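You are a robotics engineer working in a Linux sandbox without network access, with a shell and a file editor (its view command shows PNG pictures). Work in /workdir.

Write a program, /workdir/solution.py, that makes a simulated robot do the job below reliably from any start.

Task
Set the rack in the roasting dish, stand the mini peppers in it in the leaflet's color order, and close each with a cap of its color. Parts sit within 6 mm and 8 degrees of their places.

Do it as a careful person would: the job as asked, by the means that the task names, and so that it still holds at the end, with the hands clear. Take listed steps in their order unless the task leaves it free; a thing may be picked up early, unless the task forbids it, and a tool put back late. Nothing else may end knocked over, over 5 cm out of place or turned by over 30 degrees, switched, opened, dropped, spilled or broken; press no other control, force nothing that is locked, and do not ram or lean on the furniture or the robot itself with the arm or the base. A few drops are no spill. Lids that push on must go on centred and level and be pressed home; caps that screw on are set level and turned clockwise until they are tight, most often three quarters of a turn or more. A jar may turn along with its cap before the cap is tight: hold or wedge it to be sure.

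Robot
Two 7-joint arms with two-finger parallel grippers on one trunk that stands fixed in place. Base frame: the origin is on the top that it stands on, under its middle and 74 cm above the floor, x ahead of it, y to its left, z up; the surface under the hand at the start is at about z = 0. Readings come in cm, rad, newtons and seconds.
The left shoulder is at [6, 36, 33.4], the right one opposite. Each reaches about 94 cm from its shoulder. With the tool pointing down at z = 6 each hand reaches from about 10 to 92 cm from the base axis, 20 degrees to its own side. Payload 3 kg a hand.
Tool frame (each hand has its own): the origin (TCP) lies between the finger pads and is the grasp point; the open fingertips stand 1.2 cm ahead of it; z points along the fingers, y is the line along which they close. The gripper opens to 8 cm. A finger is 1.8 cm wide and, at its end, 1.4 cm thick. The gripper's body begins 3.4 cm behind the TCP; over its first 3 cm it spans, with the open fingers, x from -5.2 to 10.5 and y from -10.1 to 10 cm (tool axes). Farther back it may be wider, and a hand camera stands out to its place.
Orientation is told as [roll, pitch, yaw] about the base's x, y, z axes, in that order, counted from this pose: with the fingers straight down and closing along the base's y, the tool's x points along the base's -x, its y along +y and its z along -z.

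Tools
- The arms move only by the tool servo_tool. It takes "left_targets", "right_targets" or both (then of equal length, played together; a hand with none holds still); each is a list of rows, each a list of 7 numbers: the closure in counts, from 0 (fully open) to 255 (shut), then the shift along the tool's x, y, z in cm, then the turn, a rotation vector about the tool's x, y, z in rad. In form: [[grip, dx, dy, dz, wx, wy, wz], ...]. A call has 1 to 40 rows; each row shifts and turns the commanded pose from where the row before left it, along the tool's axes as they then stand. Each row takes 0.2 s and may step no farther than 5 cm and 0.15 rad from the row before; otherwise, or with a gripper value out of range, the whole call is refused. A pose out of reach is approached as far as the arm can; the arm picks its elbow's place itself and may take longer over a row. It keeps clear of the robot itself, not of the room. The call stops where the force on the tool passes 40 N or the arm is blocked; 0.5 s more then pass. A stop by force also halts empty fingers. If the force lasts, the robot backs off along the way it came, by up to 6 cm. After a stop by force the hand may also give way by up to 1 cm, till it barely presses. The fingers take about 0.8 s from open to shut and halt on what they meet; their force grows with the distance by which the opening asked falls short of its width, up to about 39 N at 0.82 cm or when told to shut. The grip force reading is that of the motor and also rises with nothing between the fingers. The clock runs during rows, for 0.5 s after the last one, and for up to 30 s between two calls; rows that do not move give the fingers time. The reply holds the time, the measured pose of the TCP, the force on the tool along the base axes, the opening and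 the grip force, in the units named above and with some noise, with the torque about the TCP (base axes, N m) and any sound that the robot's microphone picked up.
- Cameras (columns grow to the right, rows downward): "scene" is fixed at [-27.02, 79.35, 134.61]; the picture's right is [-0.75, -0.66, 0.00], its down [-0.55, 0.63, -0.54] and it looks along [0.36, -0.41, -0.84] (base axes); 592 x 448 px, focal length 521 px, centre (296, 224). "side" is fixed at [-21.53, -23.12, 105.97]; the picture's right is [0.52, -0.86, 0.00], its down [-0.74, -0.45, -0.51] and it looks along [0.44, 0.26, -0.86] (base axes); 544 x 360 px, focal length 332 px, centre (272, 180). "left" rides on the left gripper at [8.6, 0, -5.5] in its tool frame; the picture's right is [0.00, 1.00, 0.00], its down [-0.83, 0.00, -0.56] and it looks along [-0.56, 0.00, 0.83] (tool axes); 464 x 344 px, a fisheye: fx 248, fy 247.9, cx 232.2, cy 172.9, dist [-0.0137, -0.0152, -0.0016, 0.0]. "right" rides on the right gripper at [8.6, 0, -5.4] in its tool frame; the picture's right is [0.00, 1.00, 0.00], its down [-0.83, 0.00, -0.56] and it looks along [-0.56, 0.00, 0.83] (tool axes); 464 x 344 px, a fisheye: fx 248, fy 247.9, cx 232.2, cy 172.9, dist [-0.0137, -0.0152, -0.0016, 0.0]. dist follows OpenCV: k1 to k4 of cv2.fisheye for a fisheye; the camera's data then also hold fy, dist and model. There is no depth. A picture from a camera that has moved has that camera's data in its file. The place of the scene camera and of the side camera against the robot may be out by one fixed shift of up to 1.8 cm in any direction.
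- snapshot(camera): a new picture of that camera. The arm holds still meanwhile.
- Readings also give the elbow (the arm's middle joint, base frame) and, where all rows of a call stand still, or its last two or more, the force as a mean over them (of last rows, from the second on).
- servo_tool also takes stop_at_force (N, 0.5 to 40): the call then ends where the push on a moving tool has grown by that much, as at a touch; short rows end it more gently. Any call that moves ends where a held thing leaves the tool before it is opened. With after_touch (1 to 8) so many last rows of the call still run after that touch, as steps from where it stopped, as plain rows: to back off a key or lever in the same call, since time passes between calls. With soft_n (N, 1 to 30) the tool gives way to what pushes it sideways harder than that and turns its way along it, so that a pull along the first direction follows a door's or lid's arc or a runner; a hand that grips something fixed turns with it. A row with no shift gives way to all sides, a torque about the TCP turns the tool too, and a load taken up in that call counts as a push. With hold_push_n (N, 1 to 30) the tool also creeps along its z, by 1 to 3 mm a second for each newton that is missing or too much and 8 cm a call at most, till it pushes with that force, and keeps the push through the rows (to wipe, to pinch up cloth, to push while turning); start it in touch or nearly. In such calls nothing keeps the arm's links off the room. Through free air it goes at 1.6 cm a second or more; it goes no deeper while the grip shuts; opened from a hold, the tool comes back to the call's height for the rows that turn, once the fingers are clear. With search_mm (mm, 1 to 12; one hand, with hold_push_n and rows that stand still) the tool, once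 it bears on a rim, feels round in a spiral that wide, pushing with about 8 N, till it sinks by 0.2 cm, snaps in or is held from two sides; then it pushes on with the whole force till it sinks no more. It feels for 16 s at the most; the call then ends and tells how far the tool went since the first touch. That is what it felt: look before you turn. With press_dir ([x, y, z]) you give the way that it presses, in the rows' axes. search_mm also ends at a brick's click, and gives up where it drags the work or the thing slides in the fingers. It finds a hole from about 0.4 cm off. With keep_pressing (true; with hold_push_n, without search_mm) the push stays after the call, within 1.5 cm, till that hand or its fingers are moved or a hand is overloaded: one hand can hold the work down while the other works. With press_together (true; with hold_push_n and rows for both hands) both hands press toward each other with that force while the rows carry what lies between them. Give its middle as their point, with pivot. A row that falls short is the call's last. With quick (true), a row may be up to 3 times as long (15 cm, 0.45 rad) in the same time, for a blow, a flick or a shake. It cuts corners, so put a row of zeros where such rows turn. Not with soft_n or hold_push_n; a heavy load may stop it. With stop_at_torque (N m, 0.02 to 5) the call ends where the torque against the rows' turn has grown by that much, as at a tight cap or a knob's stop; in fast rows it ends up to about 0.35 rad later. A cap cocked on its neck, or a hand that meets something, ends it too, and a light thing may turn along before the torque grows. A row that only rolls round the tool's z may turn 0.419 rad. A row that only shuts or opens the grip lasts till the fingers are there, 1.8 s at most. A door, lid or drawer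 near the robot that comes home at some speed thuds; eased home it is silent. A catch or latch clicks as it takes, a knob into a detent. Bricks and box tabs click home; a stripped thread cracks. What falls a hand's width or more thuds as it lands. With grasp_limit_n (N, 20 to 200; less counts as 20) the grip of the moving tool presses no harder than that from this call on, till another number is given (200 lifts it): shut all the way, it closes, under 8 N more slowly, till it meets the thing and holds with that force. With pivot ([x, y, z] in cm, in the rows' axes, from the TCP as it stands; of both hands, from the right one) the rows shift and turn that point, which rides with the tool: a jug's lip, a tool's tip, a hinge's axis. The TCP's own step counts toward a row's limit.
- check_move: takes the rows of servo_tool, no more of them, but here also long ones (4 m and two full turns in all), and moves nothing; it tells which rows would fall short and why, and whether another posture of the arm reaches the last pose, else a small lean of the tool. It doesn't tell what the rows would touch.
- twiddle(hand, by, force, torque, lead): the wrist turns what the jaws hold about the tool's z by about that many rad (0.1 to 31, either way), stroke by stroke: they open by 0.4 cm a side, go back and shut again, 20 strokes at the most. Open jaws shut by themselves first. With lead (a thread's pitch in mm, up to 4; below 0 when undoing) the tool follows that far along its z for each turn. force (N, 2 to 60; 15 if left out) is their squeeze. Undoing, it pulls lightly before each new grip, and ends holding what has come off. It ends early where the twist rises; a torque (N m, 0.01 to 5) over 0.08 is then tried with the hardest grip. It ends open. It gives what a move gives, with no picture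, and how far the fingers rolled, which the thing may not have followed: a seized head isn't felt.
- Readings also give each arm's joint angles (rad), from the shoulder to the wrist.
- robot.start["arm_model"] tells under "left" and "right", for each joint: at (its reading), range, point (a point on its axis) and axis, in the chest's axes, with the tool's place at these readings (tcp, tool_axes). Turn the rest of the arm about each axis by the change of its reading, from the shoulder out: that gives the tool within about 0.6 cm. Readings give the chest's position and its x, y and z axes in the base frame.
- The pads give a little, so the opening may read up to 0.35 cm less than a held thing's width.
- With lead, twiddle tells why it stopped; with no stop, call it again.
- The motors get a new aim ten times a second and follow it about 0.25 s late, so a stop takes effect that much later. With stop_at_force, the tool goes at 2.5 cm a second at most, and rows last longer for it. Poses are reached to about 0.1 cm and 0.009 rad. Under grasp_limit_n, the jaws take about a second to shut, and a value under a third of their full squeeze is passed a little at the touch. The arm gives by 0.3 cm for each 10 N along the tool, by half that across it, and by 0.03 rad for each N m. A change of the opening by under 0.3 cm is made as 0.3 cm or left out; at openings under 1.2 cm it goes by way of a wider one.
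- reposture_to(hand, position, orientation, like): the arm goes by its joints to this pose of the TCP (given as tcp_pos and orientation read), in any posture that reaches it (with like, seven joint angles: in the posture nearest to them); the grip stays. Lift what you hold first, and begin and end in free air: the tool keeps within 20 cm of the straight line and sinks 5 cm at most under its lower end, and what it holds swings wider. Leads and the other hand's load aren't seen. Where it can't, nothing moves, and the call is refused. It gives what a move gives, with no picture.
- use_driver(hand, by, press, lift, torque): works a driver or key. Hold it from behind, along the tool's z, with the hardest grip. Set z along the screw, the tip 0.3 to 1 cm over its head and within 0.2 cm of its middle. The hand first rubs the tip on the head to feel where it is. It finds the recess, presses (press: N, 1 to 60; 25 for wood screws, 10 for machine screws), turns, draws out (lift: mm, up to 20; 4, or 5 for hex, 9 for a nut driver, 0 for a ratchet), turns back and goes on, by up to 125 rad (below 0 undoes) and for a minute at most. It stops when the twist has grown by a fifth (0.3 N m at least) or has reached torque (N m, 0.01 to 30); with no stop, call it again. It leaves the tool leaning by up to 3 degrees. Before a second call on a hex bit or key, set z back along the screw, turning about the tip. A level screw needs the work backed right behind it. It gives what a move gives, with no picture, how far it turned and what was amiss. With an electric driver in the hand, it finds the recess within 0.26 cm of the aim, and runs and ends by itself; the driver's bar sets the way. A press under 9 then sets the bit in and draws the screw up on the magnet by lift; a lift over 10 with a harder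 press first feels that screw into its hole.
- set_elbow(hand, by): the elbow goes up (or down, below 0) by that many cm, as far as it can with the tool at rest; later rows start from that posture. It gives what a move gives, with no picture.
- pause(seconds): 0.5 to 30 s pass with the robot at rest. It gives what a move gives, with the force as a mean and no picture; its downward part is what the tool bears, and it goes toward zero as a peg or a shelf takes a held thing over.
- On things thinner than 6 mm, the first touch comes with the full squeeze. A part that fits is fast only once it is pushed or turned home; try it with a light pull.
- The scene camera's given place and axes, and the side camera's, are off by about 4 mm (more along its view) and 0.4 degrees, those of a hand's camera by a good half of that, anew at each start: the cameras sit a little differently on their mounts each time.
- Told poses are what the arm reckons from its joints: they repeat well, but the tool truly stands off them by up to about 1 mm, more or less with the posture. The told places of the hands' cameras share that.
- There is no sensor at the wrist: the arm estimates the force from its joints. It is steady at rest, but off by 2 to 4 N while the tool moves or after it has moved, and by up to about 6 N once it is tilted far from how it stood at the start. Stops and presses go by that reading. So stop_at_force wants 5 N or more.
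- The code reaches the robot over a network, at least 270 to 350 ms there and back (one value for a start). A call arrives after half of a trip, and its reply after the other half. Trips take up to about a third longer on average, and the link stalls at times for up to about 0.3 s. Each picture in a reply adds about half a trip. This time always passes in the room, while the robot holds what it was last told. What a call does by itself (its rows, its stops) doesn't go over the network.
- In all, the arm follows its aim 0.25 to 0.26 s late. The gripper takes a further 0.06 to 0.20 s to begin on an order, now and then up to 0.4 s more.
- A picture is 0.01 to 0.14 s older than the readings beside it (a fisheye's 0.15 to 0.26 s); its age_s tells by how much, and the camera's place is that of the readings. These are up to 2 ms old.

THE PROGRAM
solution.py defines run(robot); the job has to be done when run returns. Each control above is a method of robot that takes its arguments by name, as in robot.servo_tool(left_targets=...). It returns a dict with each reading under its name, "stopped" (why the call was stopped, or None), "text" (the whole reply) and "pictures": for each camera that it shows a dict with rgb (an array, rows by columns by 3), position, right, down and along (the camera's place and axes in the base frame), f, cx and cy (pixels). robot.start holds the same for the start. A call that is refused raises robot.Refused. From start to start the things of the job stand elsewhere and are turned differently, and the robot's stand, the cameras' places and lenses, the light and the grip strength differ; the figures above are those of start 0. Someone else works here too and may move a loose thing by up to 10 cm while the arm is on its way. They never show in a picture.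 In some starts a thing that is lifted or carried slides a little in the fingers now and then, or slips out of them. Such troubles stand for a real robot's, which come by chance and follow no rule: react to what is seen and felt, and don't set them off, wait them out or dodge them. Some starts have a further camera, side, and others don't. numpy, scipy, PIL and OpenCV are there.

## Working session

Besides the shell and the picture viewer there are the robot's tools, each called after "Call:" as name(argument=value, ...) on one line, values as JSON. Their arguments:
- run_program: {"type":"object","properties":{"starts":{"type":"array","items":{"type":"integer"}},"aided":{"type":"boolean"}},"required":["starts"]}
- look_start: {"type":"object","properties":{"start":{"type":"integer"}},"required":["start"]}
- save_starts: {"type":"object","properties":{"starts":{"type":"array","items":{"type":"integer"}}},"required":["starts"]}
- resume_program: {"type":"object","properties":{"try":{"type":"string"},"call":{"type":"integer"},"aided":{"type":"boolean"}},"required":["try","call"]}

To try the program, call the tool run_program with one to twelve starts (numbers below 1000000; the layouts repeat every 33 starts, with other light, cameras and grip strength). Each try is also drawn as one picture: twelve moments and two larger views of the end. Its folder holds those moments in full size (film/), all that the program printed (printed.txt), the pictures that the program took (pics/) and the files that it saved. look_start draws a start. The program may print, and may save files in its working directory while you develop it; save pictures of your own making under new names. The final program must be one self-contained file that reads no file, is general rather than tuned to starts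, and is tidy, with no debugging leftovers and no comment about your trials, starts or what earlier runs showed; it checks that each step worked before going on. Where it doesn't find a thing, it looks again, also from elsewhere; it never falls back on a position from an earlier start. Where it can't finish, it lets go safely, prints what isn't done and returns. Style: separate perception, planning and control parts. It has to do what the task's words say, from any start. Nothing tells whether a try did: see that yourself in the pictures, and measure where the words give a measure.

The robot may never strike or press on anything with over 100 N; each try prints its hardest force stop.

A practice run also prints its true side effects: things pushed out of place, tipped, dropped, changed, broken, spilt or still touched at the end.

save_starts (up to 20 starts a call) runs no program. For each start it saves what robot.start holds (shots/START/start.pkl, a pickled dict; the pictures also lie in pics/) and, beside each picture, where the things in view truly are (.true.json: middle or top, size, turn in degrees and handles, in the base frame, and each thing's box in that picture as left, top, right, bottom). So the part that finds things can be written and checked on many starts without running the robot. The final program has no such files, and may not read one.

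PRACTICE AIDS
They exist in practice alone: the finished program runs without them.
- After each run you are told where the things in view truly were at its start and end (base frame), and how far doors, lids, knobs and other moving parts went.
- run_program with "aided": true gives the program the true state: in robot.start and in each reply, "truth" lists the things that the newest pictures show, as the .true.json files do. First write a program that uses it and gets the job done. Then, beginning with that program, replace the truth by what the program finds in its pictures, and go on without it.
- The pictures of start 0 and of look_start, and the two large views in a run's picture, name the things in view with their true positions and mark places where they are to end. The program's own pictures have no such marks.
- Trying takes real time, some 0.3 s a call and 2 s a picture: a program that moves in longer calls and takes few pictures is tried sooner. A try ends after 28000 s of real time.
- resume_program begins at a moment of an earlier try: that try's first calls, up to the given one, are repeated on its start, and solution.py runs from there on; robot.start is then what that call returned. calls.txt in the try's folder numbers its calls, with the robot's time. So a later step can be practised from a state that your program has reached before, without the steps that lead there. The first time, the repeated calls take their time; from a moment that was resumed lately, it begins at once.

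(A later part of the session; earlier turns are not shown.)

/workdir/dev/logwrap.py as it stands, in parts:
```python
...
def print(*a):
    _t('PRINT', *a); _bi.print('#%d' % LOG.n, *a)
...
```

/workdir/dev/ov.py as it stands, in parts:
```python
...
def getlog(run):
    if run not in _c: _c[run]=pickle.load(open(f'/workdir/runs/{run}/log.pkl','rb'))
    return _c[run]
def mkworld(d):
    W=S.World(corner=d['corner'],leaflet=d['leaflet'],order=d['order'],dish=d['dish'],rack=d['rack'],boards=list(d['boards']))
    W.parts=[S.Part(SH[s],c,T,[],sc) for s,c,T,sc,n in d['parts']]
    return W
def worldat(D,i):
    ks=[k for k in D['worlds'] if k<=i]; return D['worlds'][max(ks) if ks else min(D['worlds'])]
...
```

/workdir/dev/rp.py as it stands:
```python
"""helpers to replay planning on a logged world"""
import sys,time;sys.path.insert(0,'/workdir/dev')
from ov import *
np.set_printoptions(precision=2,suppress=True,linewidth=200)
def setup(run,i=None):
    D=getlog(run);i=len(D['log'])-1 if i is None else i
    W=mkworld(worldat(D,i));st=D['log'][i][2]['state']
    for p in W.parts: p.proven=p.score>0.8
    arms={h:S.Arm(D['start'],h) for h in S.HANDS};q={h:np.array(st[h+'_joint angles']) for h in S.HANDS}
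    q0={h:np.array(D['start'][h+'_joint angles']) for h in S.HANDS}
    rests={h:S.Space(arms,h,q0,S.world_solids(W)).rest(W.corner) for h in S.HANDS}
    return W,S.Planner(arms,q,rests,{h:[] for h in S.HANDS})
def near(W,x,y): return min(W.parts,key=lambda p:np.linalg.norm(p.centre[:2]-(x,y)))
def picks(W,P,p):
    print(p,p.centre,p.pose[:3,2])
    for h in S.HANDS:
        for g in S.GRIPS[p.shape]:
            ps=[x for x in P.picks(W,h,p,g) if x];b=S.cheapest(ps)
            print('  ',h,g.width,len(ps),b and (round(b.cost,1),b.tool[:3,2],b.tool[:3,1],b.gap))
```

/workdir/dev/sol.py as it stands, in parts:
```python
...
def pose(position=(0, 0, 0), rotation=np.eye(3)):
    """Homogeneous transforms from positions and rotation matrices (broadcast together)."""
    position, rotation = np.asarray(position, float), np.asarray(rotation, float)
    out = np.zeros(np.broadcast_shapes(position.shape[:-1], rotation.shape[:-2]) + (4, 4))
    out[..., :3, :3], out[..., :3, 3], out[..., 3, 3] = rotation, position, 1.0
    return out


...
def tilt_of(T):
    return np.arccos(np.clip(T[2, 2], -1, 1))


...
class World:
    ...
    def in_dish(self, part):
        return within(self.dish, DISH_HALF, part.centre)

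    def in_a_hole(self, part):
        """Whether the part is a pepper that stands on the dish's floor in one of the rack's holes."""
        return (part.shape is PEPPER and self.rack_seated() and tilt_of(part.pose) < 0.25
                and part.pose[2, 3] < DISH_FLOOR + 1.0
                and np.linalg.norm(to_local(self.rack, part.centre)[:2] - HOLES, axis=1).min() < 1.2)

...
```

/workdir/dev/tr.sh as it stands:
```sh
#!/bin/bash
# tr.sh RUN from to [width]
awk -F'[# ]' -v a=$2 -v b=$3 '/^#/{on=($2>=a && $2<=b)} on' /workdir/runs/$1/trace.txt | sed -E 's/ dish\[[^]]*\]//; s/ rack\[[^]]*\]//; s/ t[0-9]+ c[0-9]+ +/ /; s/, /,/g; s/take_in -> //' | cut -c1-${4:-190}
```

```bash
cd /workdir; cat src/30_parts.py
```

```text
# ----------------------------------------------------------------------------------------------
# Perception: peppers and caps
# ----------------------------------------------------------------------------------------------

AT_REST = springs((3.0, 3.0, 0.25), (0.12, 0.12, 0.6))
IN_A_HOLE = springs((3.0, 3.0, 0.02), (0.005, 0.005, 0.6))
ON_A_PEPPER = springs((0.5, 0.5, 0.3), (0.15, 0.15, 0.6))
NO_MATCH, FAIR_MATCH, GOOD_MATCH = 0.3, 0.68, 0.8
SIGHT_RANGE, CLOSE_RANGE, VIEWS_KEPT = 55.0, 38.0, 3
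CROSS = cv2.getStructuringElement(cv2.MORPH_CROSS, (3, 3))


@lru_cache
def mesh(profile, lobes=0.0):
    ring = circle(40) * (1 + lobes * np.cos(np.arange(40) * 4 * 2 * np.pi / 40))[:, None]
    return np.vstack([ring * radius + (0, 0, height) for height, radius in profile])


def body_points(part):
    extra = [mesh(PLUG), mesh(STEM)] if part.shape is CAP else []
    return apply(part.pose, np.vstack([mesh(part.shape.profile, LOBES)] + extra))


def pieces(world, part, eye):
    """What is seen of a part, as convex pieces from back to front: (points, colour label)."""
    label, eye = LABELS[part.colour], to_local(part.pose, eye)
    skin = apply(part.pose, mesh(part.shape.profile, LOBES))
    if part.shape is CAP:
        plug, calyx, stem = (apply(part.pose, mesh(profile)) for profile in (PLUG, CALYX, STEM))
        if eye[2] < PLUG[1][0]:
            return [(stem, UNSURE), (skin, label), (plug, DULL)]
        return [(skin, label), (calyx, GREEN if label == GREEN else DULL), (stem, UNSURE)]
    if world.rack is not None and within(world.rack, RACK_HALF, part.centre):
        skin[:, 2] = np.maximum(skin[:, 2], world.rack[2, 3] + RACK_TOP)
    if unit(eye - (0, 0, PEPPER_HEIGHT))[2] < 0.25:
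        return [(skin, label)]
    return [(skin, label), (apply(part.pose, mesh(MOUTH, LOBES)), HOLLOW)]


def contour(view, points, count):
    """Evenly spaced points on the outline of a convex piece, and the ways out of it."""
    pixels = view.project(points)
    hull = cv2.convexHull(pixels.astype(np.float32), returnPoints=False)[:, 0]
    hull = np.r_[hull, hull[0]]
    run = np.r_[0, np.cumsum(np.linalg.norm(np.diff(pixels[hull], axis=0), axis=1))]
    spots = np.stack([np.interp((np.arange(count) + 0.5) * run[-1] / count, run, column)
                      for column in points[hull].T], -1)
    along = np.diff(points[hull], axis=0)[np.searchsorted(run, (np.arange(count) + 0.5) * run[-1] / count) - 1]
    normals = unit(np.cross(along, spots - view.eye))
    return spots, normals * np.sign(dot(normals, spots - points.mean(0)))[:, None]


class Backdrop:
    """One picture as the setting of one part: the other parts behind it, and all that hides it."""

    def __init__(self, world, view, part, others):
        self.world, self.view = world, view
        self.behind, self.hidden = np.full(view.blind.shape, DULL, np.uint8), view.blind | view.carried
        sight, distance = unit(part.centre - view.eye), np.linalg.norm(part.centre - view.eye)
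        for other in sorted(others, key=lambda other: -np.linalg.norm(other.centre - view.eye)):
            offset = other.centre - view.eye
            if dot(unit(offset), sight) < np.cos(min(12 / np.linalg.norm(offset), 1.0)):
                continue
            for points, label in pieces(world, other, view.eye):
                if np.linalg.norm(offset) < distance:
                    view.fill(self.hidden, points, 1)
                else:
                    view.fill(self.behind, points, label)

    def visible_share(self, part):
        offset = part.centre - self.view.eye
        if np.linalg.norm(offset) > SIGHT_RANGE or self.view.screened(part.centre):
            return 0.0
        return 1 - lookup(self.hidden, self.view.project(body_points(part)), outside=1).mean()

    def labels(self, drawn):
        image = self.behind.copy()
        for points, label in drawn:
            self.view.fill(image, points, label)
        return image

    def edges(self, part, reach):
        drawn = pieces(self.world, part, self.view.eye)
        image = self.labels(drawn)
        outlines = [contour(self.view, points, int(8 * np.ptp(points, axis=0).max()))
                    for points, label in drawn if label != UNSURE]
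        points, normals = (np.vstack(column) for column in zip(*outlines))
        pixels = self.view.project(points)
        across = 2.0 * unit(self.view.project(points + 0.1 * normals) - pixels)
        inside, outside = lookup(image, pixels - across), lookup(image, pixels + across)
        keep = (inside != outside) & (np.maximum(inside, outside) != UNSURE)
        keep &= lookup(self.hidden, pixels - across, 1) + lookup(self.hidden, pixels + across, 1) == 0
        if keep.sum() < 6:
            return None
        points, normals, inside, outside = points[keep], normals[keep], inside[keep], outside[keep]
        on_top = to_local(part.pose, points)[:, 2] > PEPPER_HEIGHT - 0.1
        on_rim = on_top & (drawn[-1][1] == HOLLOW) & (inside != HOLLOW)

        def contrast(spots):
            fall = np.zeros((UNSURE,) + spots.shape[:2])
            for label in {*inside, *outside} - {DULL, HOLLOW}:
                fall[label] = falls(self.view.maps["colours"][label], spots) / 3
            signal = fall[inside, np.arange(len(spots))] - fall[outside, np.arange(len(spots))]
            darkening = falls(self.view.maps["bright"], spots) / 2
            signal[on_rim] = np.maximum(signal, darkening)[on_rim]
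            if reach < 0.7:
                signal[inside == HOLLOW] = -darkening[inside == HOLLOW]
            return signal

        return find_edges(self.view, points, normals, reach, contrast)

    def match(self, part):
        """The overlap of the part's skin with its colour in the picture, from 0 to 1."""
        label, drawn = LABELS[part.colour], pieces(self.world, part, self.view.eye)
        own, near, rim = (np.zeros_like(self.hidden) for _ in range(3))
        for points, _ in drawn:
            self.view.fill(own, points, 1)
            self.view.fill(near, points + 0.4 * (points - points.mean(0)), 1)
        if drawn[-1][1] == HOLLOW:
            self.view.fill(rim, apply(part.pose, mesh(PEPPER.profile[-1:], LOBES)), 1)
        image = self.labels(drawn)
        crisp = cv2.morphologyEx(image, cv2.MORPH_GRADIENT, CROSS) == 0
        spots = np.nonzero(near & ~self.hidden & (own | (self.behind == DULL)) & (image != UNSURE) & crisp)
        skin, hollow, on_rim = image[spots] == label, image[spots] == HOLLOW, (rim[spots] > 0) & (image[spots] == label)
        colour, bright = self.view.maps["colours"][label][spots], self.view.maps["bright"][spots]
        seen, stray = ramp(colour, 0.15, 0.6), ramp(colour, 0.4, 0.9) * (1 - 0.5 * own[spots])
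        doubt = ramp(seen[skin].sum() / (skin.sum() + 1), 0.05, 0.25)
        if hollow.sum() > 10 and on_rim.sum() > 10:
            shade = np.median(bright[hollow])
            seen[on_rim] = np.maximum(seen, 0.85 * ramp(bright - shade, 0.3, 0.6))[on_rim]
            stray[hollow] *= ramp(bright[hollow] - np.median(bright[on_rim]), -0.45, -0.15)
            doubt *= 0.6 + 0.4 * ramp(np.median(bright[on_rim]) - shade, 0.0, 0.25)
        stem = self.view.maps["colours"][GREEN][(image == UNSURE) & (own > self.hidden)]
        if len(stem) > 20:
            doubt *= 0.6 + 0.4 * ramp(stem.mean(), 0.0, 0.08)
        return doubt * seen[skin].sum() / (skin.sum() + stray[~skin].sum() + 1)

    def tint(self, part):
        """Above 0 for an orange skin and below for a red one, told by its least glaring pixels."""
        skin = np.zeros_like(self.hidden)
        for points, label in pieces(self.world, part, self.view.eye):
            self.view.fill(skin, points, label == WARM)
        u, v = self.view.maps["chroma"][:, skin > self.hidden]
        if len(u) < 50:
            return 0.0
        pure = u + v >= np.percentile(u + v, 70)
        return np.clip(np.mean(v[pure] - 0.6 * (u[pure] - 0.6)) - 0.08, -0.1, 0.1) * min(len(u), 1500)


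def rest_levels(world, part, spot):
    """The heights at which the part's lowest point may rest near that spot."""
    ring = spot + 1.5 * circle(8)
    levels = np.zeros(len(ring))
    for half, board in world.boards:
        levels[within(board, half, ring)] = BOARD_TOP
    if world.dish is not None:
        levels[within(world.dish, DISH_HALF, ring)] = DISH_FLOOR
    levels = set(levels)
    if world.rack is not None and within(world.rack, RACK_HALF, spot):
        if part.shape is CAP and np.linalg.norm(to_local(world.rack, spot)[:2] - HOLES, axis=1).min() > 1.5:
            levels = set()
        levels.add(world.rack[2, 3] + RACK_TOP)
    for other in world.parts:
        distance, rim = np.linalg.norm(other.centre[:2] - spot[:2]), other.pose[2, 3] + PEPPER_HEIGHT
        if part.shape is CAP and other.shape is PEPPER and tilt_of(other.pose) < 0.25 and distance < 3.6:
            levels |= {rim, rim - PLUG[1][0]} if distance < 2.6 else {rim}
    return np.array(sorted(levels))


def settled(world, part, T):
    """The pose, drawn toward a height and a tilt at which the part rests if it is near them."""
    def attraction(misses, width):
        miss = misses[np.argmin(np.abs(misses))]
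        return miss / (1 + (miss / width) ** 4)

    lowest = min(body_points(replace(part, pose=T))[::2], key=itemgetter(2))
    drop = attraction(rest_levels(world, part, lowest) - lowest[2], 0.9)
    tip = attraction(np.array(part.shape.rests) - tilt_of(T), 0.15)
    return nudged(T, np.r_[0, 0, drop, tip * unit(np.cross(UP, T[:3, 2]))])


def level_or_cocked(pepper, T, was_cocked):
    """The pose of a cap on a pepper, from a fit. Off its seat, its plug rides on the rim and tips it back."""
    seat = apply(atop(pepper), [CAP.middle * UP])[0]
    miss = apply(T, [CAP.middle * UP])[0] - seat
    astray = (miss - 2.0 * T[:3, 2]) * (1, 1, 0)
    middle = seat + miss * (1, 1, 0)
    if np.linalg.norm(astray) + 0.6 * miss[2] < (0.3 if was_cocked else 0.57):
        return pose(middle - CAP.middle * UP, turn(UP, yaw_of(T)))
    axis = unit(UP - 0.25 * unit(astray))
    return axis_pose(middle + 0.1 * UP - CAP.middle * axis, axis)


def fit_part(part, backdrops, reaches, anchor=None, stiffness=AT_REST, slack=1.0):
    """The part moved onto its edges in the pictures, and scored by the last of them."""
    def gather(T, reach):
        found = [backdrop.edges(replace(part, pose=T), reach) for backdrop in backdrops]
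        return [edges for edges in found if edges is not None]

    def standing(T):
        return flat_pose(*T[:2, 3], yaw_of(T), DISH_FLOOR)

    def closing(T):
        return pose(atop(pepper)[:3, 3], turn(UP, yaw_of(T)))

    world = backdrops[0].world
    pepper = None if anchor else world.pepper_under(part)
    if pepper:
        anchor, stiffness = closing, ON_A_PEPPER
    elif anchor is None and world.in_a_hole(part):
        anchor, stiffness = standing, IN_A_HOLE
    T = fit_pose(part.pose, gather, anchor or partial(settled, world, part), stiffness / slack, reaches)
    fitted = replace(part, pose=level_or_cocked(pepper, T, tilt_of(part.pose) > 0.2) if pepper else T,
                     views=[backdrop.view for backdrop in backdrops])
    fitted.score = backdrops[-1].match(fitted)
    return fitted


def corroborate(world, part, others, earlier):
    """Sharpen a part found in one picture by the earlier ones that agree. Also gives its merit."""
    chosen = [Backdrop(world, part.views[-1], part, others)]
    single = part.score
    for view in sorted(earlier, key=lambda view: np.linalg.norm(view.eye - part.centre)):
        backdrop = Backdrop(world, view, part, others)
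        if (len(chosen) == VIEWS_KEPT or any(np.linalg.norm(view.eye - b.view.eye) < 3.0 for b in chosen)
                or backdrop.visible_share(part) < 0.6 or backdrop.match(part) < NO_MATCH):
            continue
        joint = fit_part(part, [backdrop] + chosen, (0.8, 0.5, 0.4, 0.3))
        if joint.score > single - 0.05 and backdrop.match(joint) > FAIR_MATCH:
            part, chosen = joint, [backdrop] + chosen
            part.proven |= min(joint.score, backdrop.match(joint)) > GOOD_MATCH
    return part, sum(backdrop.match(part) - 0.5 for backdrop in chosen)


def guesses(world, view, pixel, colour):
    """Every way in which a pepper or a cap could rest with its middle at that pixel, and its odds."""
    ways = [(PEPPER, 0, 1, 0.0), (PEPPER, 1, 8, -0.01), (PEPPER, 2, 1, -0.06), (CAP, 0, 1, 0.0), (CAP, 2, 5, -0.06)]
    for shape, rest, count, odds in ways:
        for heading in circle(count):
            tilt = shape.rests[rest]
            part = Part(shape, colour, axis_pose((0, 0, 0), np.sin(tilt) * heading + np.cos(tilt) * UP))
            above = part.centre[2] - body_points(part)[:, 2].min()
            levels = {level for z in (above, above + 5) for level in rest_levels(world, part, view.meet(pixel, z))}
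            for level in levels:
                shift = view.meet(pixel, level + above) - part.centre
                yield replace(part, pose=pose(shift) @ part.pose), odds


def identify(world, view, pixel, colour, others, earlier):
    """The part that best explains a patch of colour, or None."""
    tried = [(part, odds) for part, odds in guesses(world, view, pixel, colour)]
    backdrop = Backdrop(world, view, tried[0][0], others)
    if backdrop.visible_share(tried[0][0]) < 0.5:
        return None
    tried = [(fit_part(part, [backdrop], (1.2, 0.8, 0.5)), odds) for part, odds in tried]
    finalists = []
    for part, odds in sorted(tried, key=lambda entry: -entry[0].credit - entry[1])[:4]:
        part = fit_part(part, [backdrop], (0.5, 0.4, 0.3))
        if part.score > FAIR_MATCH - 0.1:
            part, merit = corroborate(world, part, others, earlier)
            finalists.append((part, merit + odds + part.credit - part.score))
    part = max(finalists, key=itemgetter(1), default=(None,))[0]
    if part is None or part.score < FAIR_MATCH:
        return None
    part.add_tint(backdrop.tint(part))
    return part


def mark(view, mask, world, parts):
    """Paint the parts, a little enlarged, into a mask of the picture."""
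    for part in parts:
        for points, _ in pieces(world, part, view.eye) if view.faces(part.centre) else ():
            view.fill(mask, points + 0.12 * (points - points.mean(0)), 1)
    return mask


def patches(world, view, parts):
    """The middles and colours of the patches that none of the parts explains, the biggest first."""
    taken, found = mark(view, view.blind | view.carried, world, parts), []
    for colour, strength in zip(("red", "yellow", "green"), view.maps["colours"]):
        mask = ((strength > 0.5) & (taken == 0)).astype(np.uint8)
        filled = np.zeros_like(mask)
        for outline in cv2.findContours(cv2.morphologyEx(mask, cv2.MORPH_CLOSE, np.ones((3, 3))),
                                        cv2.RETR_EXTERNAL, cv2.CHAIN_APPROX_SIMPLE)[0]:
            hull = cv2.convexHull(outline)
            span = np.linalg.norm(view.meet(outline[0, 0], 3.0) - view.eye) / view.focal[0]
            cv2.drawContours(filled, [hull if cv2.contourArea(hull) * span ** 2 < 36 else outline], -1, 1, cv2.FILLED)
        depth = cv2.GaussianBlur(cv2.distanceTransform(np.pad(filled, 1), cv2.DIST_L2, 5)[1:-1, 1:-1], (0, 0), 2)
        while depth.max() > 4:
            row, column = np.unravel_index(np.argmax(depth), depth.shape)
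            radius, pixel = float(depth[row, column]), np.array([column, row], float)
            spot = view.meet(pixel, 3.0)
            size = radius * np.linalg.norm(spot - view.eye) / view.focal[0]
            disc = cv2.circle(np.zeros_like(mask), (int(column), int(row)), int(1.6 * radius), 1, cv2.FILLED) > 0
            depth[disc] = 0
            if size > 1.1 and np.sum(disc & (mask > 0)) > 0.7 * radius ** 2 and spot[0] < world.corner[0] + 3:
                found.append((size, pixel, colour))
    return [entry[1:] for entry in sorted(found, key=lambda entry: -entry[0])]


def review(world, view, part, earlier):
    """Hold a known part against a new picture, and sharpen its pose. Gives whether it is still there."""
    others = world.without(part).parts
    backdrop = Backdrop(world, view, part, others)
    distance = np.linalg.norm(view.eye - part.centre)
    if (backdrop.visible_share(part) < 0.7 or world.is_capped(part)
            or (world.pepper_under(part) and distance > CLOSE_RANGE)):
        return True
    seen_closer = any(1.5 * np.linalg.norm(old.eye - part.centre) < distance for old in part.views[-1:])
    fresh = fit_part(part, [backdrop], (0.8, 0.5, 0.4, 0.3))
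    if fresh.score < NO_MATCH:
        return False
    matches = fresh.score >= max(FAIR_MATCH, min(part.score, 0.85) - 0.12)
    rival = None
    if (not matches or fresh.oddness > 0.5) and not (seen_closer or world.in_a_hole(part) or world.pepper_under(part)):
        rival = identify(world, view, view.project(fresh.centre), part.colour, others, [*earlier, *part.views])
    if rival and rival.credit > fresh.credit + 0.1 and rival.score > GOOD_MATCH:
        part.become(rival)
    elif matches:
        if not (seen_closer and len(part.views) > 1):
            part.become(corroborate(world, fresh, others, part.views)[0])
        part.add_tint(backdrop.tint(fresh))
    else:
        part.score += (0.2 if seen_closer else 0.5) * (fresh.score - part.score)
    return part.score > FAIR_MATCH - 0.08


def cap_on(world, view, pepper):
    """The cap that the picture shows in place of a pepper's open mouth, or None."""
    caps = [Part(CAP, colour, atop(pepper), tint=pepper.tint) for colour in COLOURS
            if colour == pepper.colour or LABELS[colour] != LABELS[pepper.colour] and colour != "orange"]
    backdrop = Backdrop(world, view, caps[0], world.parts)
    if np.linalg.norm(pepper.centre - view.eye) > CLOSE_RANGE or backdrop.visible_share(caps[0]) < 0.9:
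        return None
    cap = fit_part(max(caps, key=backdrop.match), [backdrop], (0.8, 0.5, 0.4, 0.3))
    return cap if cap.score > 0.9 else None


def check_caps(world, views):
    """Fit each cap that sits on a pepper anew, to all the pictures at once."""
    for cap in filter(world.pepper_under, world.parts):
        backdrops = [Backdrop(world, view, cap, world.without(cap).parts) for view in views]
        seen = fit_part(replace(cap, pose=atop(world.pepper_under(cap))), backdrops, (0.8, 0.5, 0.4, 0.3), slack=2.0)
        cap.pose, cap.views = seen.pose, seen.views


def update_parts(world, view, earlier, dish_confirmed=True):
    """Bring the known parts in line with a new picture: confirm, move, drop and add them."""
    for pepper in [part for part in world.parts if world.in_a_hole(part) and not world.is_capped(part)]:
        cap = cap_on(world, view, pepper)
        world.parts += [cap] if cap else []
    for part in sorted(world.parts, key=lambda part: np.linalg.norm(part.centre - view.eye)):
        if review(world, view, part, earlier):
            continue
        if world.in_dish(part) and not dish_confirmed:
            world.doubts.add("dish")
            return
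        world.parts.remove(part)
        earlier = [*earlier, *part.views]
    for pixel, colour in patches(world, view, world.parts):
        part = identify(world, view, pixel, colour, world.parts, earlier)
        rivals = [other for other in world.parts if part and overlap(part, other)]
        if part and all(part.score > rival.score and not world.is_capped(rival) for rival in rivals):
            world.parts = [other for other in world.parts if other not in rivals] + [part]


def overlap(part, other):
    return np.linalg.norm(part.centre - other.centre) < (3.8 if part.shape is other.shape is PEPPER else 2.3)
```

```bash
cd /workdir/dev; export OMP_NUM_THREADS=1; python3 ov.py 036_start281 3 1.0 48 49 50 51; cat > q.py <<'E'
from rp import *
W,P=setup('036_start281',51)
for p in W.parts:
    if W.in_dish(p): print(p,p.centre,np.degrees(S.tilt_of(p.pose)).round(),round(p.score,2),W.in_a_hole(p))
p=near(W,21.2,7.7);picks(W,P,p)
E
python3 q.py
```

```text
orange pepper [22.91 31.93  3.3 ] 0.0 0.82 True
green pepper [22.48 24.1   3.31] 0.0 0.99 True
yellow pepper [22.07 16.06  3.3 ] 0.0 0.97 True
red pepper [31.39 31.6   3.3 ] 0.0 0.9 True
yellow pepper [30.92 23.29  3.3 ] 0.0 0.94 True
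green pepper [30.53 15.46  3.3 ] 0.0 0.98 True
orange pepper [21.16  7.64  2.73] 96.0 0.82 False
orange pepper [21.16  7.64  2.73] [-0.67 -0.74 -0.1 ]
   left 4.9 0 None
   left 5.6 0 None
   right 4.9 0 None
   right 5.6 0 None
```

View /workdir/view/a.png

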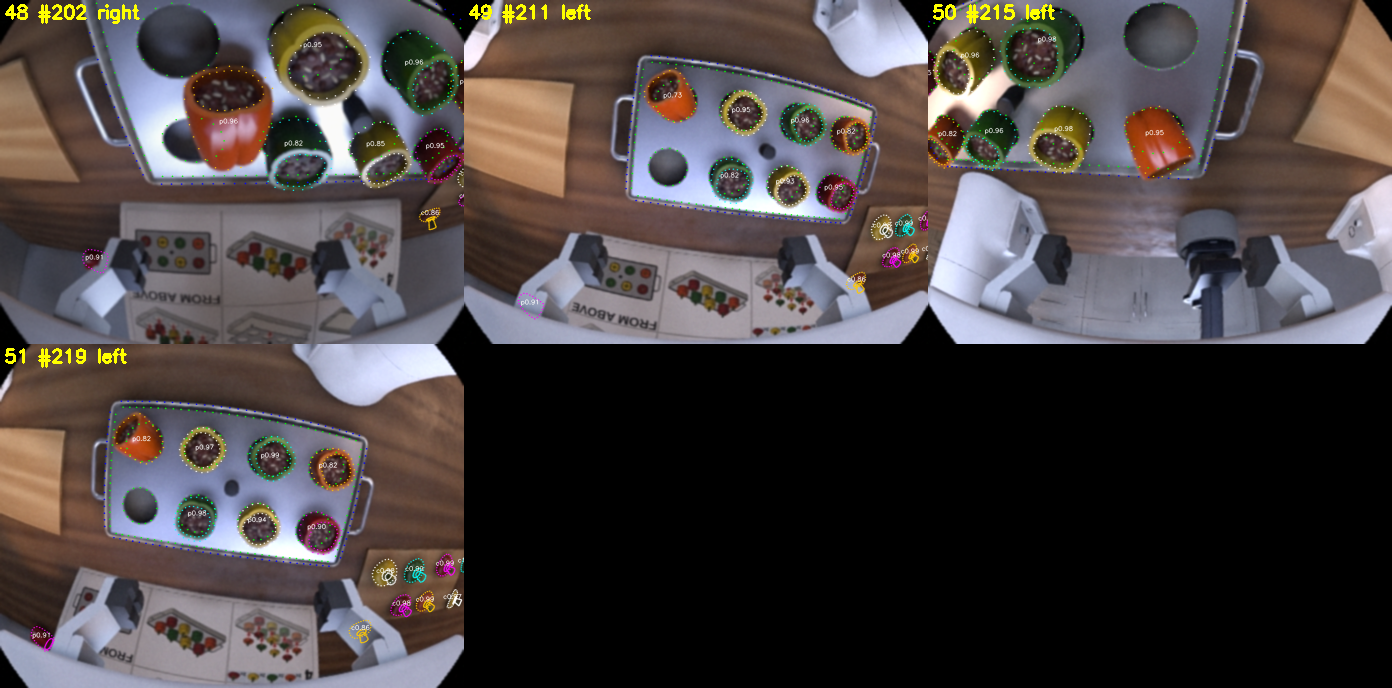

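```bash
cd /workdir/dev; export OMP_NUM_THREADS=1; cat > q.py <<'E'
from rp import *
D=getlog('036_start281')
for i in (48,49,50,51):
    st=D['log'][i][2]['state']
    tr=st.get('truth') or D['log'][i][2].get('truth')
    for t in tr or []:
        if 'orange mini' in str(t) : print(i,t)
    d=worldat(D,i);W=mkworld(d);p=near(W,21.2,7.7);print('   ',p,p.centre,p.pose[:3,2],p.score)
E
python3 q.py; cat ../src/45_solids.py
```

```text
48 {'name': 'orange mini pepper', 'centre': [26.3, 10.6, 5.1], 'size': [5.2, 5.1, 5.6], 'yaw': -109.0, 'tilt': 85, 'foot_top_z': [1.7, 8.6]}
48 {'name': 'orange mini pepper', 'centre': [23.0, 31.9, 3.2], 'size': [5.2, 5.1, 5.6], 'yaw': -63.0, 'tilt': 0, 'foot_top_z': [0.4, 6.0]}
    orange pepper [26.21 10.65  5.25] [-1.    0.08  0.05] 0.9633408237048886
49 {'name': 'orange mini pepper', 'centre': [21.2, 7.7, 3.5], 'size': [5.2, 5.1, 5.6], 'yaw': -162.0, 'tilt': 40, 'foot_top_z': [-0.7, 7.8]}
49 {'name': 'orange mini pepper', 'centre': [23.0, 31.9, 3.2], 'size': [5.2, 5.1, 5.6], 'yaw': -63.0, 'tilt': 0, 'foot_top_z': [0.4, 6.0]}
    orange pepper [20.92  7.5   2.88] [-0.74 -0.64  0.2 ] 0.7278594099261784
50 {'name': 'orange mini pepper', 'centre': [21.2, 7.7, 3.5], 'size': [5.2, 5.1, 5.6], 'yaw': -162.0, 'tilt': 40, 'foot_top_z': [-0.7, 7.8]}
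50 {'name': 'orange mini pepper', 'centre': [23.0, 31.9, 3.2], 'size': [5.2, 5.1, 5.6], 'yaw': -63.0, 'tilt': 0, 'foot_top_z': [0.4, 6.0]}
    orange pepper [20.95  7.92  2.76] [-0.94 -0.33  0.07] 0.9478782761146742
51 {'name': 'orange mini pepper', 'centre': [21.2, 7.7, 3.5], 'size': [5.2, 5.1, 5.6], 'yaw': -162.0, 'tilt': 40, 'foot_top_z': [-0.7, 7.8]}
51 {'name': 'orange mini pepper', 'centre': [23.0, 31.9, 3.2], 'size': [5.2, 5.1, 5.6], 'yaw': -63.0, 'tilt': 0, 'foot_top_z': [0.4, 6.0]}
    orange pepper [21.16  7.64  2.73] [-0.67 -0.74 -0.1 ] 0.8199751907045115
class Solid:
    """A box, or with a radius a box or cylinder that is rounded about its z."""

    def __init__(self, frame, centre, half, radius=0.0):
        self.frame, self.half, self.radius = frame @ pose(centre), np.array(half, float), radius
        self.extent = np.abs(self.frame[:3, :3]) @ (self.half + (radius, radius, 0))

    def distance(self, points):
        over = np.abs(to_local(self.frame, points)) - self.half
        x, y, z = over[..., 0], over[..., 1], over[..., 2]
        side = np.hypot(np.maximum(x, 0), np.maximum(y, 0)) + np.minimum(np.maximum(x, y), 0) - self.radius
        return np.hypot(np.maximum(side, 0), np.maximum(z, 0)) + np.minimum(np.maximum(side, z), 0)


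def clearance(solids, spheres, limit=6.0):
    """The least distance, up to the limit, between the solids and each set of balls."""
    centres, radii = spheres[..., :3], spheres[..., 3]
    least = np.full(radii.shape, limit)
    if radii.size == 0:
        return least.min(-1)
    sets = tuple(range(radii.ndim - 1))
    low, high = (centres - radii[..., None]).min(sets), (centres + radii[..., None]).max(sets)
    for solid in solids:
        middle, reach = solid.frame[:3, 3], solid.extent + limit
        near = np.all((low < middle + reach) & (high > middle - reach), -1)
        if near.any():
            least[..., near] = np.minimum(least[..., near], solid.distance(centres[..., near, :]) - radii[..., near])
    return least.min(-1)


def placed(T, spheres):
    centres = apply(T, spheres[:, :3])
    return np.concatenate([centres, np.broadcast_to(spheres[:, 3:], centres.shape[:-1] + (1,))], -1)


def part_solids(part):
    if part.shape is RACK:
        return [Solid(part.pose, (0, 0, RACK_TOP / 2), (*RACK_HALF, RACK_TOP / 2)),
                Solid(part.pose, (0, 0, KNOB_TOP / 2), (0, 0, KNOB_TOP / 2), KNOB_RADIUS)]
    if part.shape is PEPPER:
        return [Solid(part.pose, (0, 0, 3.4), (0, 0, 2.2), 2.6), Solid(part.pose, (0, 0, 0.6), (0, 0, 0.6), 2.1)]
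    return [Solid(part.pose, (0, 0, 0.8), (0, 0, 0.8), 2.45), Solid(part.pose, (0, 0, 1.8), (0, 0, 0.25), 1.9),
            Solid(part.pose, (0, 0, 2.9), (0, 0, 1.0), 0.7)]


def part_balls(shape):
    """A part as balls in its own frame."""
    if shape is RACK:
        return balls(grid(np.linspace(-15.6, 15.6, 13), np.linspace(-7.9, 7.9, 7), (1.2,)), 1.3)
    if shape is PEPPER:
        return np.vstack([balls([(0, 0, 1.9)], 1.9), balls(1.3 * circle(8) + (0, 0, 4.4), 1.3)])
    return np.vstack([balls(1.75 * circle(10) + (0, 0, 1.3), 0.6), balls([(0, 0, 3.2)], 0.7)])


def dish_solids(dish):
    (long, wide), high, wall = DISH_HALF, DISH_RIM / 2, DISH_WALL / 2
    solids = [Solid(dish, (0, 0, DISH_FLOOR / 2), (long, wide, DISH_FLOOR / 2))]
    for side in (1, -1):
        solids += [Solid(dish, (0, side * (wide - wall), high), (long, wall, high)),
                   Solid(dish, (side * (long - wall), 0, high), (wall, wide, high)),
                   Solid(dish, (side * (long + 1.5), 0, high), (1.5, 4.3, high))]
    return solids


def leaflet_solids(leaflet):
    """The sheet, the back and the foot of the leaflet's stand; its frame has x pointing into it."""
    half = SHEET_WIDTH / 2 + 0.3
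    sheet = leaflet @ pose(rotation=turn((0, 1, 0), SHEET_LEAN))
    return [Solid(sheet, (1.0, 0, SHEET_HEIGHT / 2), (1.3, half, SHEET_HEIGHT / 2 + 0.3)),
            Solid(leaflet, (SHEET_FOOT - 4.5, 0, 13.0), (4.5, half, 13.0)),
            Solid(leaflet, (SHEET_FOOT / 2 + 2, 0, 4.0), (SHEET_FOOT / 2 - 2, half, 4.0))]


def pole_solids():
    """The camera pole between the arms, and its clamp."""
    return [Solid(axis_pose((0.8, 0, 0), (-0.185, 0, 1)), (0, 0, 55), (0, 0, 55), 3.5),
            Solid(pose(), (-1, 0, 5.5), (3, 0, 5.5), 5.0)]


def room_solids(world):
    """The table, the walls, the window sill and the pole. The walls stand just behind the table's edges."""
    wall_x, wall_y = world.corner + (1.0, -0.4)
    return [Solid(pose(), (0, 0, -50), (300, 300, 50)),
            Solid(pose(), (wall_x + 50, 0, 0), (50, 300, 300)),
            Solid(pose(), (0, wall_y - 50, 0), (300, 50, 300)),
            Solid(pose(), (wall_x, 0, 27.5), (6.5, 300, 3.5))] + pole_solids()


def base_solids(arm):
    """An arm's column and, second, the wider zone round its foot that the robot keeps out of."""
    foot = pose((*arm.shoulder[:2], 0))
    return [Solid(foot, (0, 0, 15), (0, 0, 15), 6.5), Solid(foot, (0, 0, 7.7), (0, 0, 7.7), 10.7),
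            Solid(foot, (-5, 0, 1.5), (6, 5, 1.5), 4.8)]


def arm_solids(arm, q):
    links, tool = arm.link_balls(q)
    return ([Solid(pose(), ball[:3], (0, 0, 0.85 * ball[3]), ball[3]) for ball in links]
            + [Solid(tool, (3.0, 0, -7.5), (8.3, 10.4, 8.8))])


def screen_solids(arms, hand, postures):
    """The parts of the robot that may stand in the sight of a hand's camera."""
    other = other_hand(hand)
    return arm_solids(arms[other], postures[other]) + [base_solids(arm)[0] for arm in arms.values()] + pole_solids()


def world_solids(world):
    """Everything on and round the table. Until the leaflet is found, wide bounds stand in for it."""
    solids = room_solids(world)
    if world.leaflet is None:
        solids.append(Solid(pose((41, 20, 0), turn((0, 1, 0), SHEET_LEAN)), (10, 0, 15), (10, 40, 15)))
        solids.append(Solid(pose(), (0, 0, 4), (300, 300, 4)))
    else:
        solids += leaflet_solids(world.leaflet)
    if world.dish is not None:
        solids += dish_solids(world.dish)
    if world.rack is not None:
        solids += part_solids(world.rack_part())
    solids += [Solid(board, (0, 0, BOARD_TOP / 2), (*half, BOARD_TOP / 2)) for half, board in world.boards]
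    for part in world.parts:
        solids += part_solids(part)
    return solids
```

```bash
cd /workdir; bash dev/tr.sh 036_start278 316 360 200 | head -110; grep -E "next_move|PRINT|take " runs/036_start280/trace.txt | cut -c1-170 | tail -45
```

```text
#316 repos left [36.97,22.31,16.13] gap 4.43 F [-0.3,0.1,0.3]   
#317 pic66 9P 7C LOAD yellow cap c[36.9,22.37,15.39] tilt0 s0.78 v1 intool[0.1,0.02,1.94]
#318 servo left [35.55,25.65,17.18] gap 4.43 F [1.2,-1.9,-0.3]   
#318 PRINT DROP yellow cap [-7.3  2.8 16.4]
#319 servo left [35.56,25.64,17.17] gap 7.99 F [1.1,-1.8,0.0]   
#320 servo left [35.56,25.65,17.13] gap 0.0 F [1.1,-1.8,0.0] {'grasp_limit_n': 20}  
#321 servo left [35.55,25.66,17.12] gap 7.99 F [1.1,-1.9,0.1]   
#321 PRINT Trying again: the yellow cap slipped out of the fingers.
#321 search 
#322 repos left [36.94,26.04,25.8] gap 7.99 F [-0.7,-0.9,-1.1]   
#323 pic67 9P 8C
#324 repos left [36.72,26.81,23.34] gap 7.99 F [-0.4,-1.6,0.1]   
#325 repos left [36.28,27.67,20.84] gap 7.99 F [-0.5,1.1,0.1]   
#326 repos left [35.58,28.49,18.57] gap 7.99 F [1.5,0.2,0.6]   
#327 pic68 9P 8C
#327 next_move -> green cap hole None cost 4.6
#328 repos left [31.52,24.7,17.17] gap 7.99 F [0.0,-0.9,-0.3]   
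#329 repos left [28.32,22.46,16.59] gap 7.99 F [1.3,0.5,-1.6]   
#330 servo left [28.33,22.46,16.59] gap 7.02 F [1.3,0.6,-1.6]   
#331 pic69 9P 8C
#331 PRINT Trying again: the green cap need not go there after all.
#331 next_move -> green cap hole None cost 2.8
#332 pic70 9P 8C
#332 next_move -> green cap hole None cost 2.9
#333 pic71 9P 8C
#333 next_move -> green cap hole None cost 2.9
#334 repos left [28.37,22.45,16.59] gap 7.02 F [-1.1,-0.2,-1.0]   
#335 pic72 9P 8C
#335 next_move -> green cap hole None cost 2.9
#336 pic73 9P 8C
#336 next_move -> green cap hole None cost 2.9
#337 pic74 9P 8C
#337 next_move -> green cap hole None cost 2.9
#338 pic75 9P 8C
#338 next_move -> green cap hole None cost 2.9
#339 pic76 9P 8C
#339 next_move -> green cap hole None cost 2.9
#340 repos left [28.34,22.5,16.59] gap 7.02 F [-1.1,-0.5,-1.6]   
#341 pic77 9P 8C
#341 next_move -> green cap hole None cost 2.8
#342 pic78 9P 8C
#342 next_move -> green cap hole None cost 2.8
#343 pic79 9P 8C
#343 next_move -> green cap hole None cost 2.8
#344 pic80 9P 8C
#344 next_move -> green cap hole None cost 2.9
#345 pic81 9P 8C
#345 next_move -> green cap hole None cost 2.8
#346 pic82 9P 8C
#346 next_move -> green cap hole None cost 2.8
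#347 pic83 9P 8C
#347 next_move -> green cap hole None cost 2.8
#348 pic84 9P 8C
#348 next_move -> green cap hole None cost 2.8
#349 pic85 9P 8C
#349 next_move -> green cap hole None cost 2.8
#350 pic86 9P 8C
#350 next_move -> green cap hole None cost 2.8
#351 pic87 9P 8C
#351 stand_back 
   green cap c[44.03,54.68,2.16] tilt1 s0.99 v3
   yellow pepper c[11.02,94.93,2.5] tilt85 s0.82 v1 UNPROVEN
   red cap c[51.91,54.78,2.13] tilt1 s0.99 v3
   orange cap c[57.07,45.83,1.7] tilt28 s0.99 v3
   orange pepper c[28.55,30.35,3.31] tilt0 s0.94 v3
   green pepper c[28.37,22.34,3.3] tilt0 s0.99 v3
   yellow pepper c[28.27,14.39,3.31] tilt0 s0.96 v3
   red pepper c[37.04,30.47,3.3] tilt0 s0.88 v3
   yellow pepper c[37.07,22.35,3.3] tilt0 s0.91 v3
   red pepper c[28.54,6.31,3.31] tilt0 s0.95 v3
   green pepper c[37.02,14.43,3.31] tilt0 s0.98 v3
   orange pepper c[37.35,6.56,3.3] tilt0 s0.95 v3
   orange cap c[28.37,30.28,6.5] tilt0 s0.98 v3
   green cap c[28.32,22.45,6.5] tilt0 s1.00 v3
   yellow cap c[28.31,14.39,6.5] tilt0 s1.00 v3
   red cap c[36.99,30.59,6.5] tilt0 s0.99 v3
   yellow cap c[31.46,26.86,4.71] tilt128 s0.90 v3
#352 repos left [41.94,61.03,43.44] gap 7.02 F [0.4,-2.2,0.6]   
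#352 PRINT Not in place: orange cap 1,green cap 2,yellow cap 3,red cap 5.
#280 t588 c76 take yellow cap c[41.12, 52.98, 2.25] tilt3 s1.00 v3 | left tcp[41.1, 53.0, 2.9] z[-0.33, -0.42, -0.84] cost0.7 | left tcp[22.9, 20.2, 7.2] z[-0.4, 0.3, -0.
#292 t612 c78 next_move -> red cap hole 3 cost 4.3
#296 t620 c79 take red cap c[40.61, 68.49, 2.24] tilt3 s0.98 v3 | left tcp[40.6, 68.4, 2.9] z[-0.13, -0.44, -0.89] cost0.6 | left tcp[30.7, 36.6, 7.2] z[-0.5, -0.06, -0.8
#307 t644 c80 next_move -> yellow cap hole 2 cost 4.0
#311 t653 c81 take yellow cap c[49.78, 79.21, 2.33] tilt1 s0.98 v3 | left tcp[49.8, 79.2, 2.9] z[-0.06, -0.33, -0.94] cost0.3 | left tcp[31.2, 28.7, 7.1] z[-0.34, 0.06, -
#323 t678 c83 next_move -> red cap hole 4 cost 4.5
#327 t685 c84 take red cap c[50.2, 60.39, 2.18] tilt2 s0.95 v3 | left tcp[50.2, 60.4, 2.8] z[-0.03, 0.36, -0.93] cost1.1 | left tcp[23.4, 12.2, 7.1] z[-0.04, 0.34, -0.94]
#339 t710 c85 next_move -> green cap hole 1 cost 3.8
#343 t718 c86 take green cap c[40.89, 60.68, 2.16] tilt1 s1.00 v3 | left tcp[40.9, 60.6, 2.8] z[-0.04, -0.32, -0.95] cost0.6 | left tcp[31.5, 20.7, 7.1] z[-0.3, 0.16, -0.
#351 t736 c87 PRINT DROP green cap [ 3.   1.3 16.5]
#354 t742 c87 PRINT Trying again: the green cap slipped out of the fingers.
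#364 t762 c94 next_move -> red cap hole None cost 4.0
#368 t775 c94 PRINT Trying again: the red cap need not go there after all.
#368 t775 c99 next_move -> green pepper hole None cost 3.5
#371 t786 c100 PRINT Trying again: the green pepper need not go there after all.
#371 t786 c105 next_move -> green pepper hole None cost 2.6
#372 t786 c111 next_move -> red cap hole None cost 3.2
#375 t801 c112 PRINT Trying again: the red cap need not go there after all.
#375 t801 c117 next_move -> green pepper hole None cost 3.5
#378 t811 c117 PRINT Trying again: the green pepper need not go there after all.
#378 t811 c122 next_move -> yellow cap hole None cost 3.3
#381 t820 c123 PRINT Trying again: the yellow cap need not go there after all.
#381 t820 c128 next_move -> green pepper hole None cost 3.9
#384 t829 c129 PRINT Trying again: the green pepper need not go there after all.
#384 t829 c134 next_move -> green pepper hole None cost 2.7
#385 t829 c140 next_move -> green pepper hole None cost 3.0
#386 t829 c146 next_move -> green pepper hole None cost 2.7
#387 t829 c150 next_move -> yellow cap hole None cost 3.9
#392 t861 c151 PRINT Trying again: the yellow cap need not go there after all.
#392 t861 c155 next_move -> yellow cap hole None cost 4.4
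#396 t874 c161 next_move -> green pepper hole None cost 3.6
#399 t884 c162 PRINT Trying again: the green pepper need not go there after all.
#399 t884 c166 next_move -> yellow cap hole None cost 4.0
#403 t897 c167 PRINT Trying again: the yellow cap need not go there after all.
#403 t897 c172 next_move -> red cap hole None cost 3.8
#405 t905 c173 PRINT Trying again: the red cap need not go there after all.
#405 t905 c177 next_move -> yellow cap hole None cost 4.4
#409 t918 c178 PRINT Trying again: the yellow cap need not go there after all.
#409 t918 c183 next_move -> green pepper hole None cost 3.7
#412 t928 c184 PRINT Trying again: the green pepper need not go there after all.
#412 t928 c189 next_move -> red cap hole None cost 3.2
#415 t938 c189 PRINT Trying again: the red cap need not go there after all.
#415 t938 c195 next_move -> green pepper hole None cost 3.6
#418 t947 c195 PRINT Trying again: the green pepper need not go there after all.
#420 t952 c195 PRINT Not in place: orange cap 1, green cap 2.
```

```bash
cd /workdir; bash dev/tr.sh 036_start283 392 396 200; bash dev/tr.sh 036_start283 396 600 170 | grep -v -E "repos|servo" | head -120
```

```text
#392 servo left [37.32,-5.48,17.03] gap 4.53 F [-0.6,-0.9,-1.1]   
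#392 PRINT DROP orange cap [12.   7.6 16.4]
#393 servo left [37.31,-5.48,17.03] gap 8.0 F [-0.4,-0.9,-1.1]   
#394 servo left [37.31,-5.48,17.01] gap 0.0 F [-0.4,-0.7,-1.0] {'grasp_limit_n': 20}  
#395 servo left [37.31,-5.48,17.0] gap 7.98 F [-0.4,-0.8,-1.2]   
#395 PRINT Trying again: the orange cap slipped out of the fingers.
#395 search 
#396 repos left [47.6,9.28,32.21] gap 7.98 F [-1.8,-0.9,0.0]   
#399 pic84 10P 7C
#401 pic85 10P 7C
#404 pic86 10P 7C
#407 clear_up {'dish'}pic87 10P 7C
#410 pic88 10P 7C
#413 pic89 10P 7C
#416 pic90 10P 7C
#419 pic91 10P 7C
#422 pic92 10P 7C
#424 pic93 10P 7C
#427 pic94 10P 7C
#429 pic95 10P 7C
#431 pic96 10P 7C
#433 pic97 10P 7C
#435 pic98 10P 7C
#435 next_move -> green cap hole 1 cost 3.6
#439 pic99 10P 7C
#439 take green cap c[43.42,67.13,1.91] tilt25 s0.99 v3 | left tcp[43.4,67.4,2.4] z[-0.01,-0.26,-0.97] cost0.3 | left tcp[34.6,2.7,7.1] z[0.05,-0.17,-0.98] cost2.0
#443 plan_place -> left tcp[34.6,2.8,7.1] z[0.08,-0.15,-0.98] cost2.2
#445 pic100 10P 6C LOAD green cap c[34.55,2.68,15.24] tilt4 s0.91 v1 intool[0.41,0.05,2.0]
#445 plan_place -> left tcp[34.5,2.8,7.3] z[0.11,-0.21,-0.97] cost0.6
#447 release green cap c[34.64,2.77,6.75] tilt0 s0.91 v1
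#450 pic101 10P 7C
#450 search 
#453 pic102 10P 7C
#455 pic103 10P 7C
#457 pic104 10P 7C
#460 clear_up {'dish'}pic105 10P 7C
#463 pic106 10P 7C
#466 pic107 10P 7C
#469 pic108 10P 7C
#472 pic109 10P 7C
#475 pic110 10P 7C
#478 pic111 10P 7C
#480 pic112 10P 7C
#483 pic113 10P 7C
#486 pic114 12P 7C
#489 pic115 13P 7C
#491 pic116 13P 7C
#491 next_move -> red cap hole 4 cost 3.8
#495 clear_up {'dish'}pic117 13P 7C
#498 pic118 13P 7C
#498 PRINT Trying again: the red cap need not go there after all.
#498 search 
#501 pic119 13P 7C
#503 pic120 13P 7C
#507 pic121 13P 7C
#509 pic122 13P 7C
#512 pic123 13P 8C
#516 pic124 13P 8C
#516 next_move -> orange cap hole None cost 7.4
#522 pic125 13P 8C
#524 pic126 13P 8C
#526 pic127 13P 8C
#526 PRINT Trying again: the orange cap is not where it was.
#526 next_move -> orange cap hole None cost 6.2
#527 pic128 13P 8C
#529 pic129 13P 8C
#529 next_move -> orange cap hole None cost 7.3
#531 pic130 13P 8C
#533 pic131 13P 7C
#533 search 
#535 pic132 13P 8C
#539 pic133 13P 8C
#543 pic134 13P 8C
#546 pic135 13P 8C
#551 pic136 13P 8C
#557 pic137 13P 8C
#561 clear_up {'dish'}pic138 13P 8C
#564 pic139 13P 8C
#566 pic140 13P 8C
#569 pic141 13P 8C
#571 pic142 13P 8C
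#573 pic143 13P 8C
#576 pic144 13P 7C
#579 pic145 13P 7C
#581 pic146 13P 7C
#584 pic147 13P 7C
#586 pic148 13P 7C
#588 pic149 13P 7C
#590 pic150 13P 7C
#592 pic151 13P 7C
#592 PRINT Trying again: no cap can be brought to its place.
#592 search 
#595 pic152 13P 7C
#597 pic153 13P 7C
#600 pic154 13P 7C
```

```bash
cd /workdir/dev; export OMP_NUM_THREADS=1; python3 ov.py 036_start283 3 1.0 84 85 87 123 124 125 126 127 129; cat > q.py <<'E'
from rp import *
D=getlog('036_start283')
for i in (84,85,87,123,124,125,126,127,128,129,130,131):
    st=D['log'][i][2]['state']
    tr=st.get('truth') or D['log'][i][2].get('truth')
    for t in tr or []:
        if 'orange pepper cap' in str(t) and t['centre'][1]<0: print(i,t)
    d=worldat(D,i);W=mkworld(d);p=near(W,40.7,-5.2);print('   ',i,p,p.centre,p.pose[:3,2],p.score)
print(W.leaflet,W.dish)
E
python3 q.py
```

```text
84 {'name': 'orange pepper cap', 'centre': [40.7, -5.2, 1.4], 'size': [4.9, 4.9, 3.9], 'yaw': -86.0, 'tilt': 129, 'foot_top_z': [-2.4, 5.2]}
    84 orange pepper [33.71 -5.37  3.3 ] [ 0. -0.  1.] 0.958617035018169
85 {'name': 'orange pepper cap', 'centre': [40.7, -5.2, 1.4], 'size': [4.9, 4.9, 3.9], 'yaw': -86.0, 'tilt': 129, 'foot_top_z': [-2.4, 5.2]}
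    85 orange pepper [33.71 -5.37  3.3 ] [ 0. -0.  1.] 0.958617035018169
87 {'name': 'orange pepper cap', 'centre': [40.7, -5.2, 1.4], 'size': [4.9, 4.9, 3.9], 'yaw': -86.0, 'tilt': 129, 'foot_top_z': [-2.4, 5.2]}
    87 orange pepper [33.71 -5.37  3.3 ] [ 0. -0.  1.] 0.958617035018169
123 {'name': 'orange pepper cap', 'centre': [40.7, -5.2, 1.4], 'size': [4.9, 4.9, 3.9], 'yaw': -86.0, 'tilt': 129, 'foot_top_z': [-2.4, 5.2]}
    123 orange cap [41.22 -4.99  2.4 ] [-0.7  -0.26 -0.67] 0.9810770492107548
124 {'name': 'orange pepper cap', 'centre': [40.7, -5.2, 1.4], 'size': [4.9, 4.9, 3.9], 'yaw': -86.0, 'tilt': 129, 'foot_top_z': [-2.4, 5.2]}
    124 orange cap [41.28 -4.82  2.06] [-0.7  -0.24 -0.67] 0.8875891584448783
125 {'name': 'orange pepper cap', 'centre': [40.7, -5.2, 1.4], 'size': [4.9, 4.9, 3.9], 'yaw': -86.0, 'tilt': 129, 'foot_top_z': [-2.4, 5.2]}
    125 orange cap [41.28 -4.82  2.06] [-0.7  -0.24 -0.67] 0.7428952572300471
126 {'name': 'orange pepper cap', 'centre': [40.7, -5.2, 1.4], 'size': [4.9, 4.9, 3.9], 'yaw': -86.0, 'tilt': 129, 'foot_top_z': [-2.4, 5.2]}
    126 orange cap [41.28 -4.82  2.06] [-0.7  -0.24 -0.67] 0.6631327286582229
127 {'name': 'orange pepper cap', 'centre': [40.7, -5.2, 1.4], 'size': [4.9, 4.9, 3.9], 'yaw': -86.0, 'tilt': 129, 'foot_top_z': [-2.4, 5.2]}
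    127 orange cap [41.28 -4.82  2.06] [-0.7  -0.24 -0.67] 0.638778248831818
128 {'name': 'orange pepper cap', 'centre': [40.7, -5.2, 1.4], 'size': [4.9, 4.9, 3.9], 'yaw': -86.0, 'tilt': 129, 'foot_top_z': [-2.4, 5.2]}
    128 orange cap [41.28 -4.82  2.06] [-0.7  -0.24 -0.67] 0.6211269312913601
129 {'name': 'orange pepper cap', 'centre': [40.7, -5.2, 1.4], 'size': [4.9, 4.9, 3.9], 'yaw': -86.0, 'tilt': 129, 'foot_top_z': [-2.4, 5.2]}
    129 orange cap [41.28 -4.82  2.06] [-0.7  -0.24 -0.67] 0.6021728377092483
130 {'name': 'orange pepper cap', 'centre': [40.7, -5.2, 1.4], 'size': [4.9, 4.9, 3.9], 'yaw': -86.0, 'tilt': 129, 'foot_top_z': [-2.4, 5.2]}
    130 orange cap [41.28 -4.82  2.06] [-0.7  -0.24 -0.67] 0.6039240167931291
131 {'name': 'orange pepper cap', 'centre': [40.7, -5.2, 1.4], 'size': [4.9, 4.9, 3.9], 'yaw': -86.0, 'tilt': 129, 'foot_top_z': [-2.4, 5.2]}
    131 orange pepper [33.73 -5.22  3.29] [-0. -0.  1.] 0.9756708098118729
[[ 0.98  0.18  0.   47.14]
 [-0.18  0.98 -0.    2.11]
 [-0.    0.    1.    0.  ]
 [ 0.    0.    0.    1.  ]] [[-0.08  1.    0.   30.63]
 [-1.   -0.08 -0.    7.09]
 [-0.   -0.    1.    0.  ]
 [ 0.    0.    0.    1.  ]]
```

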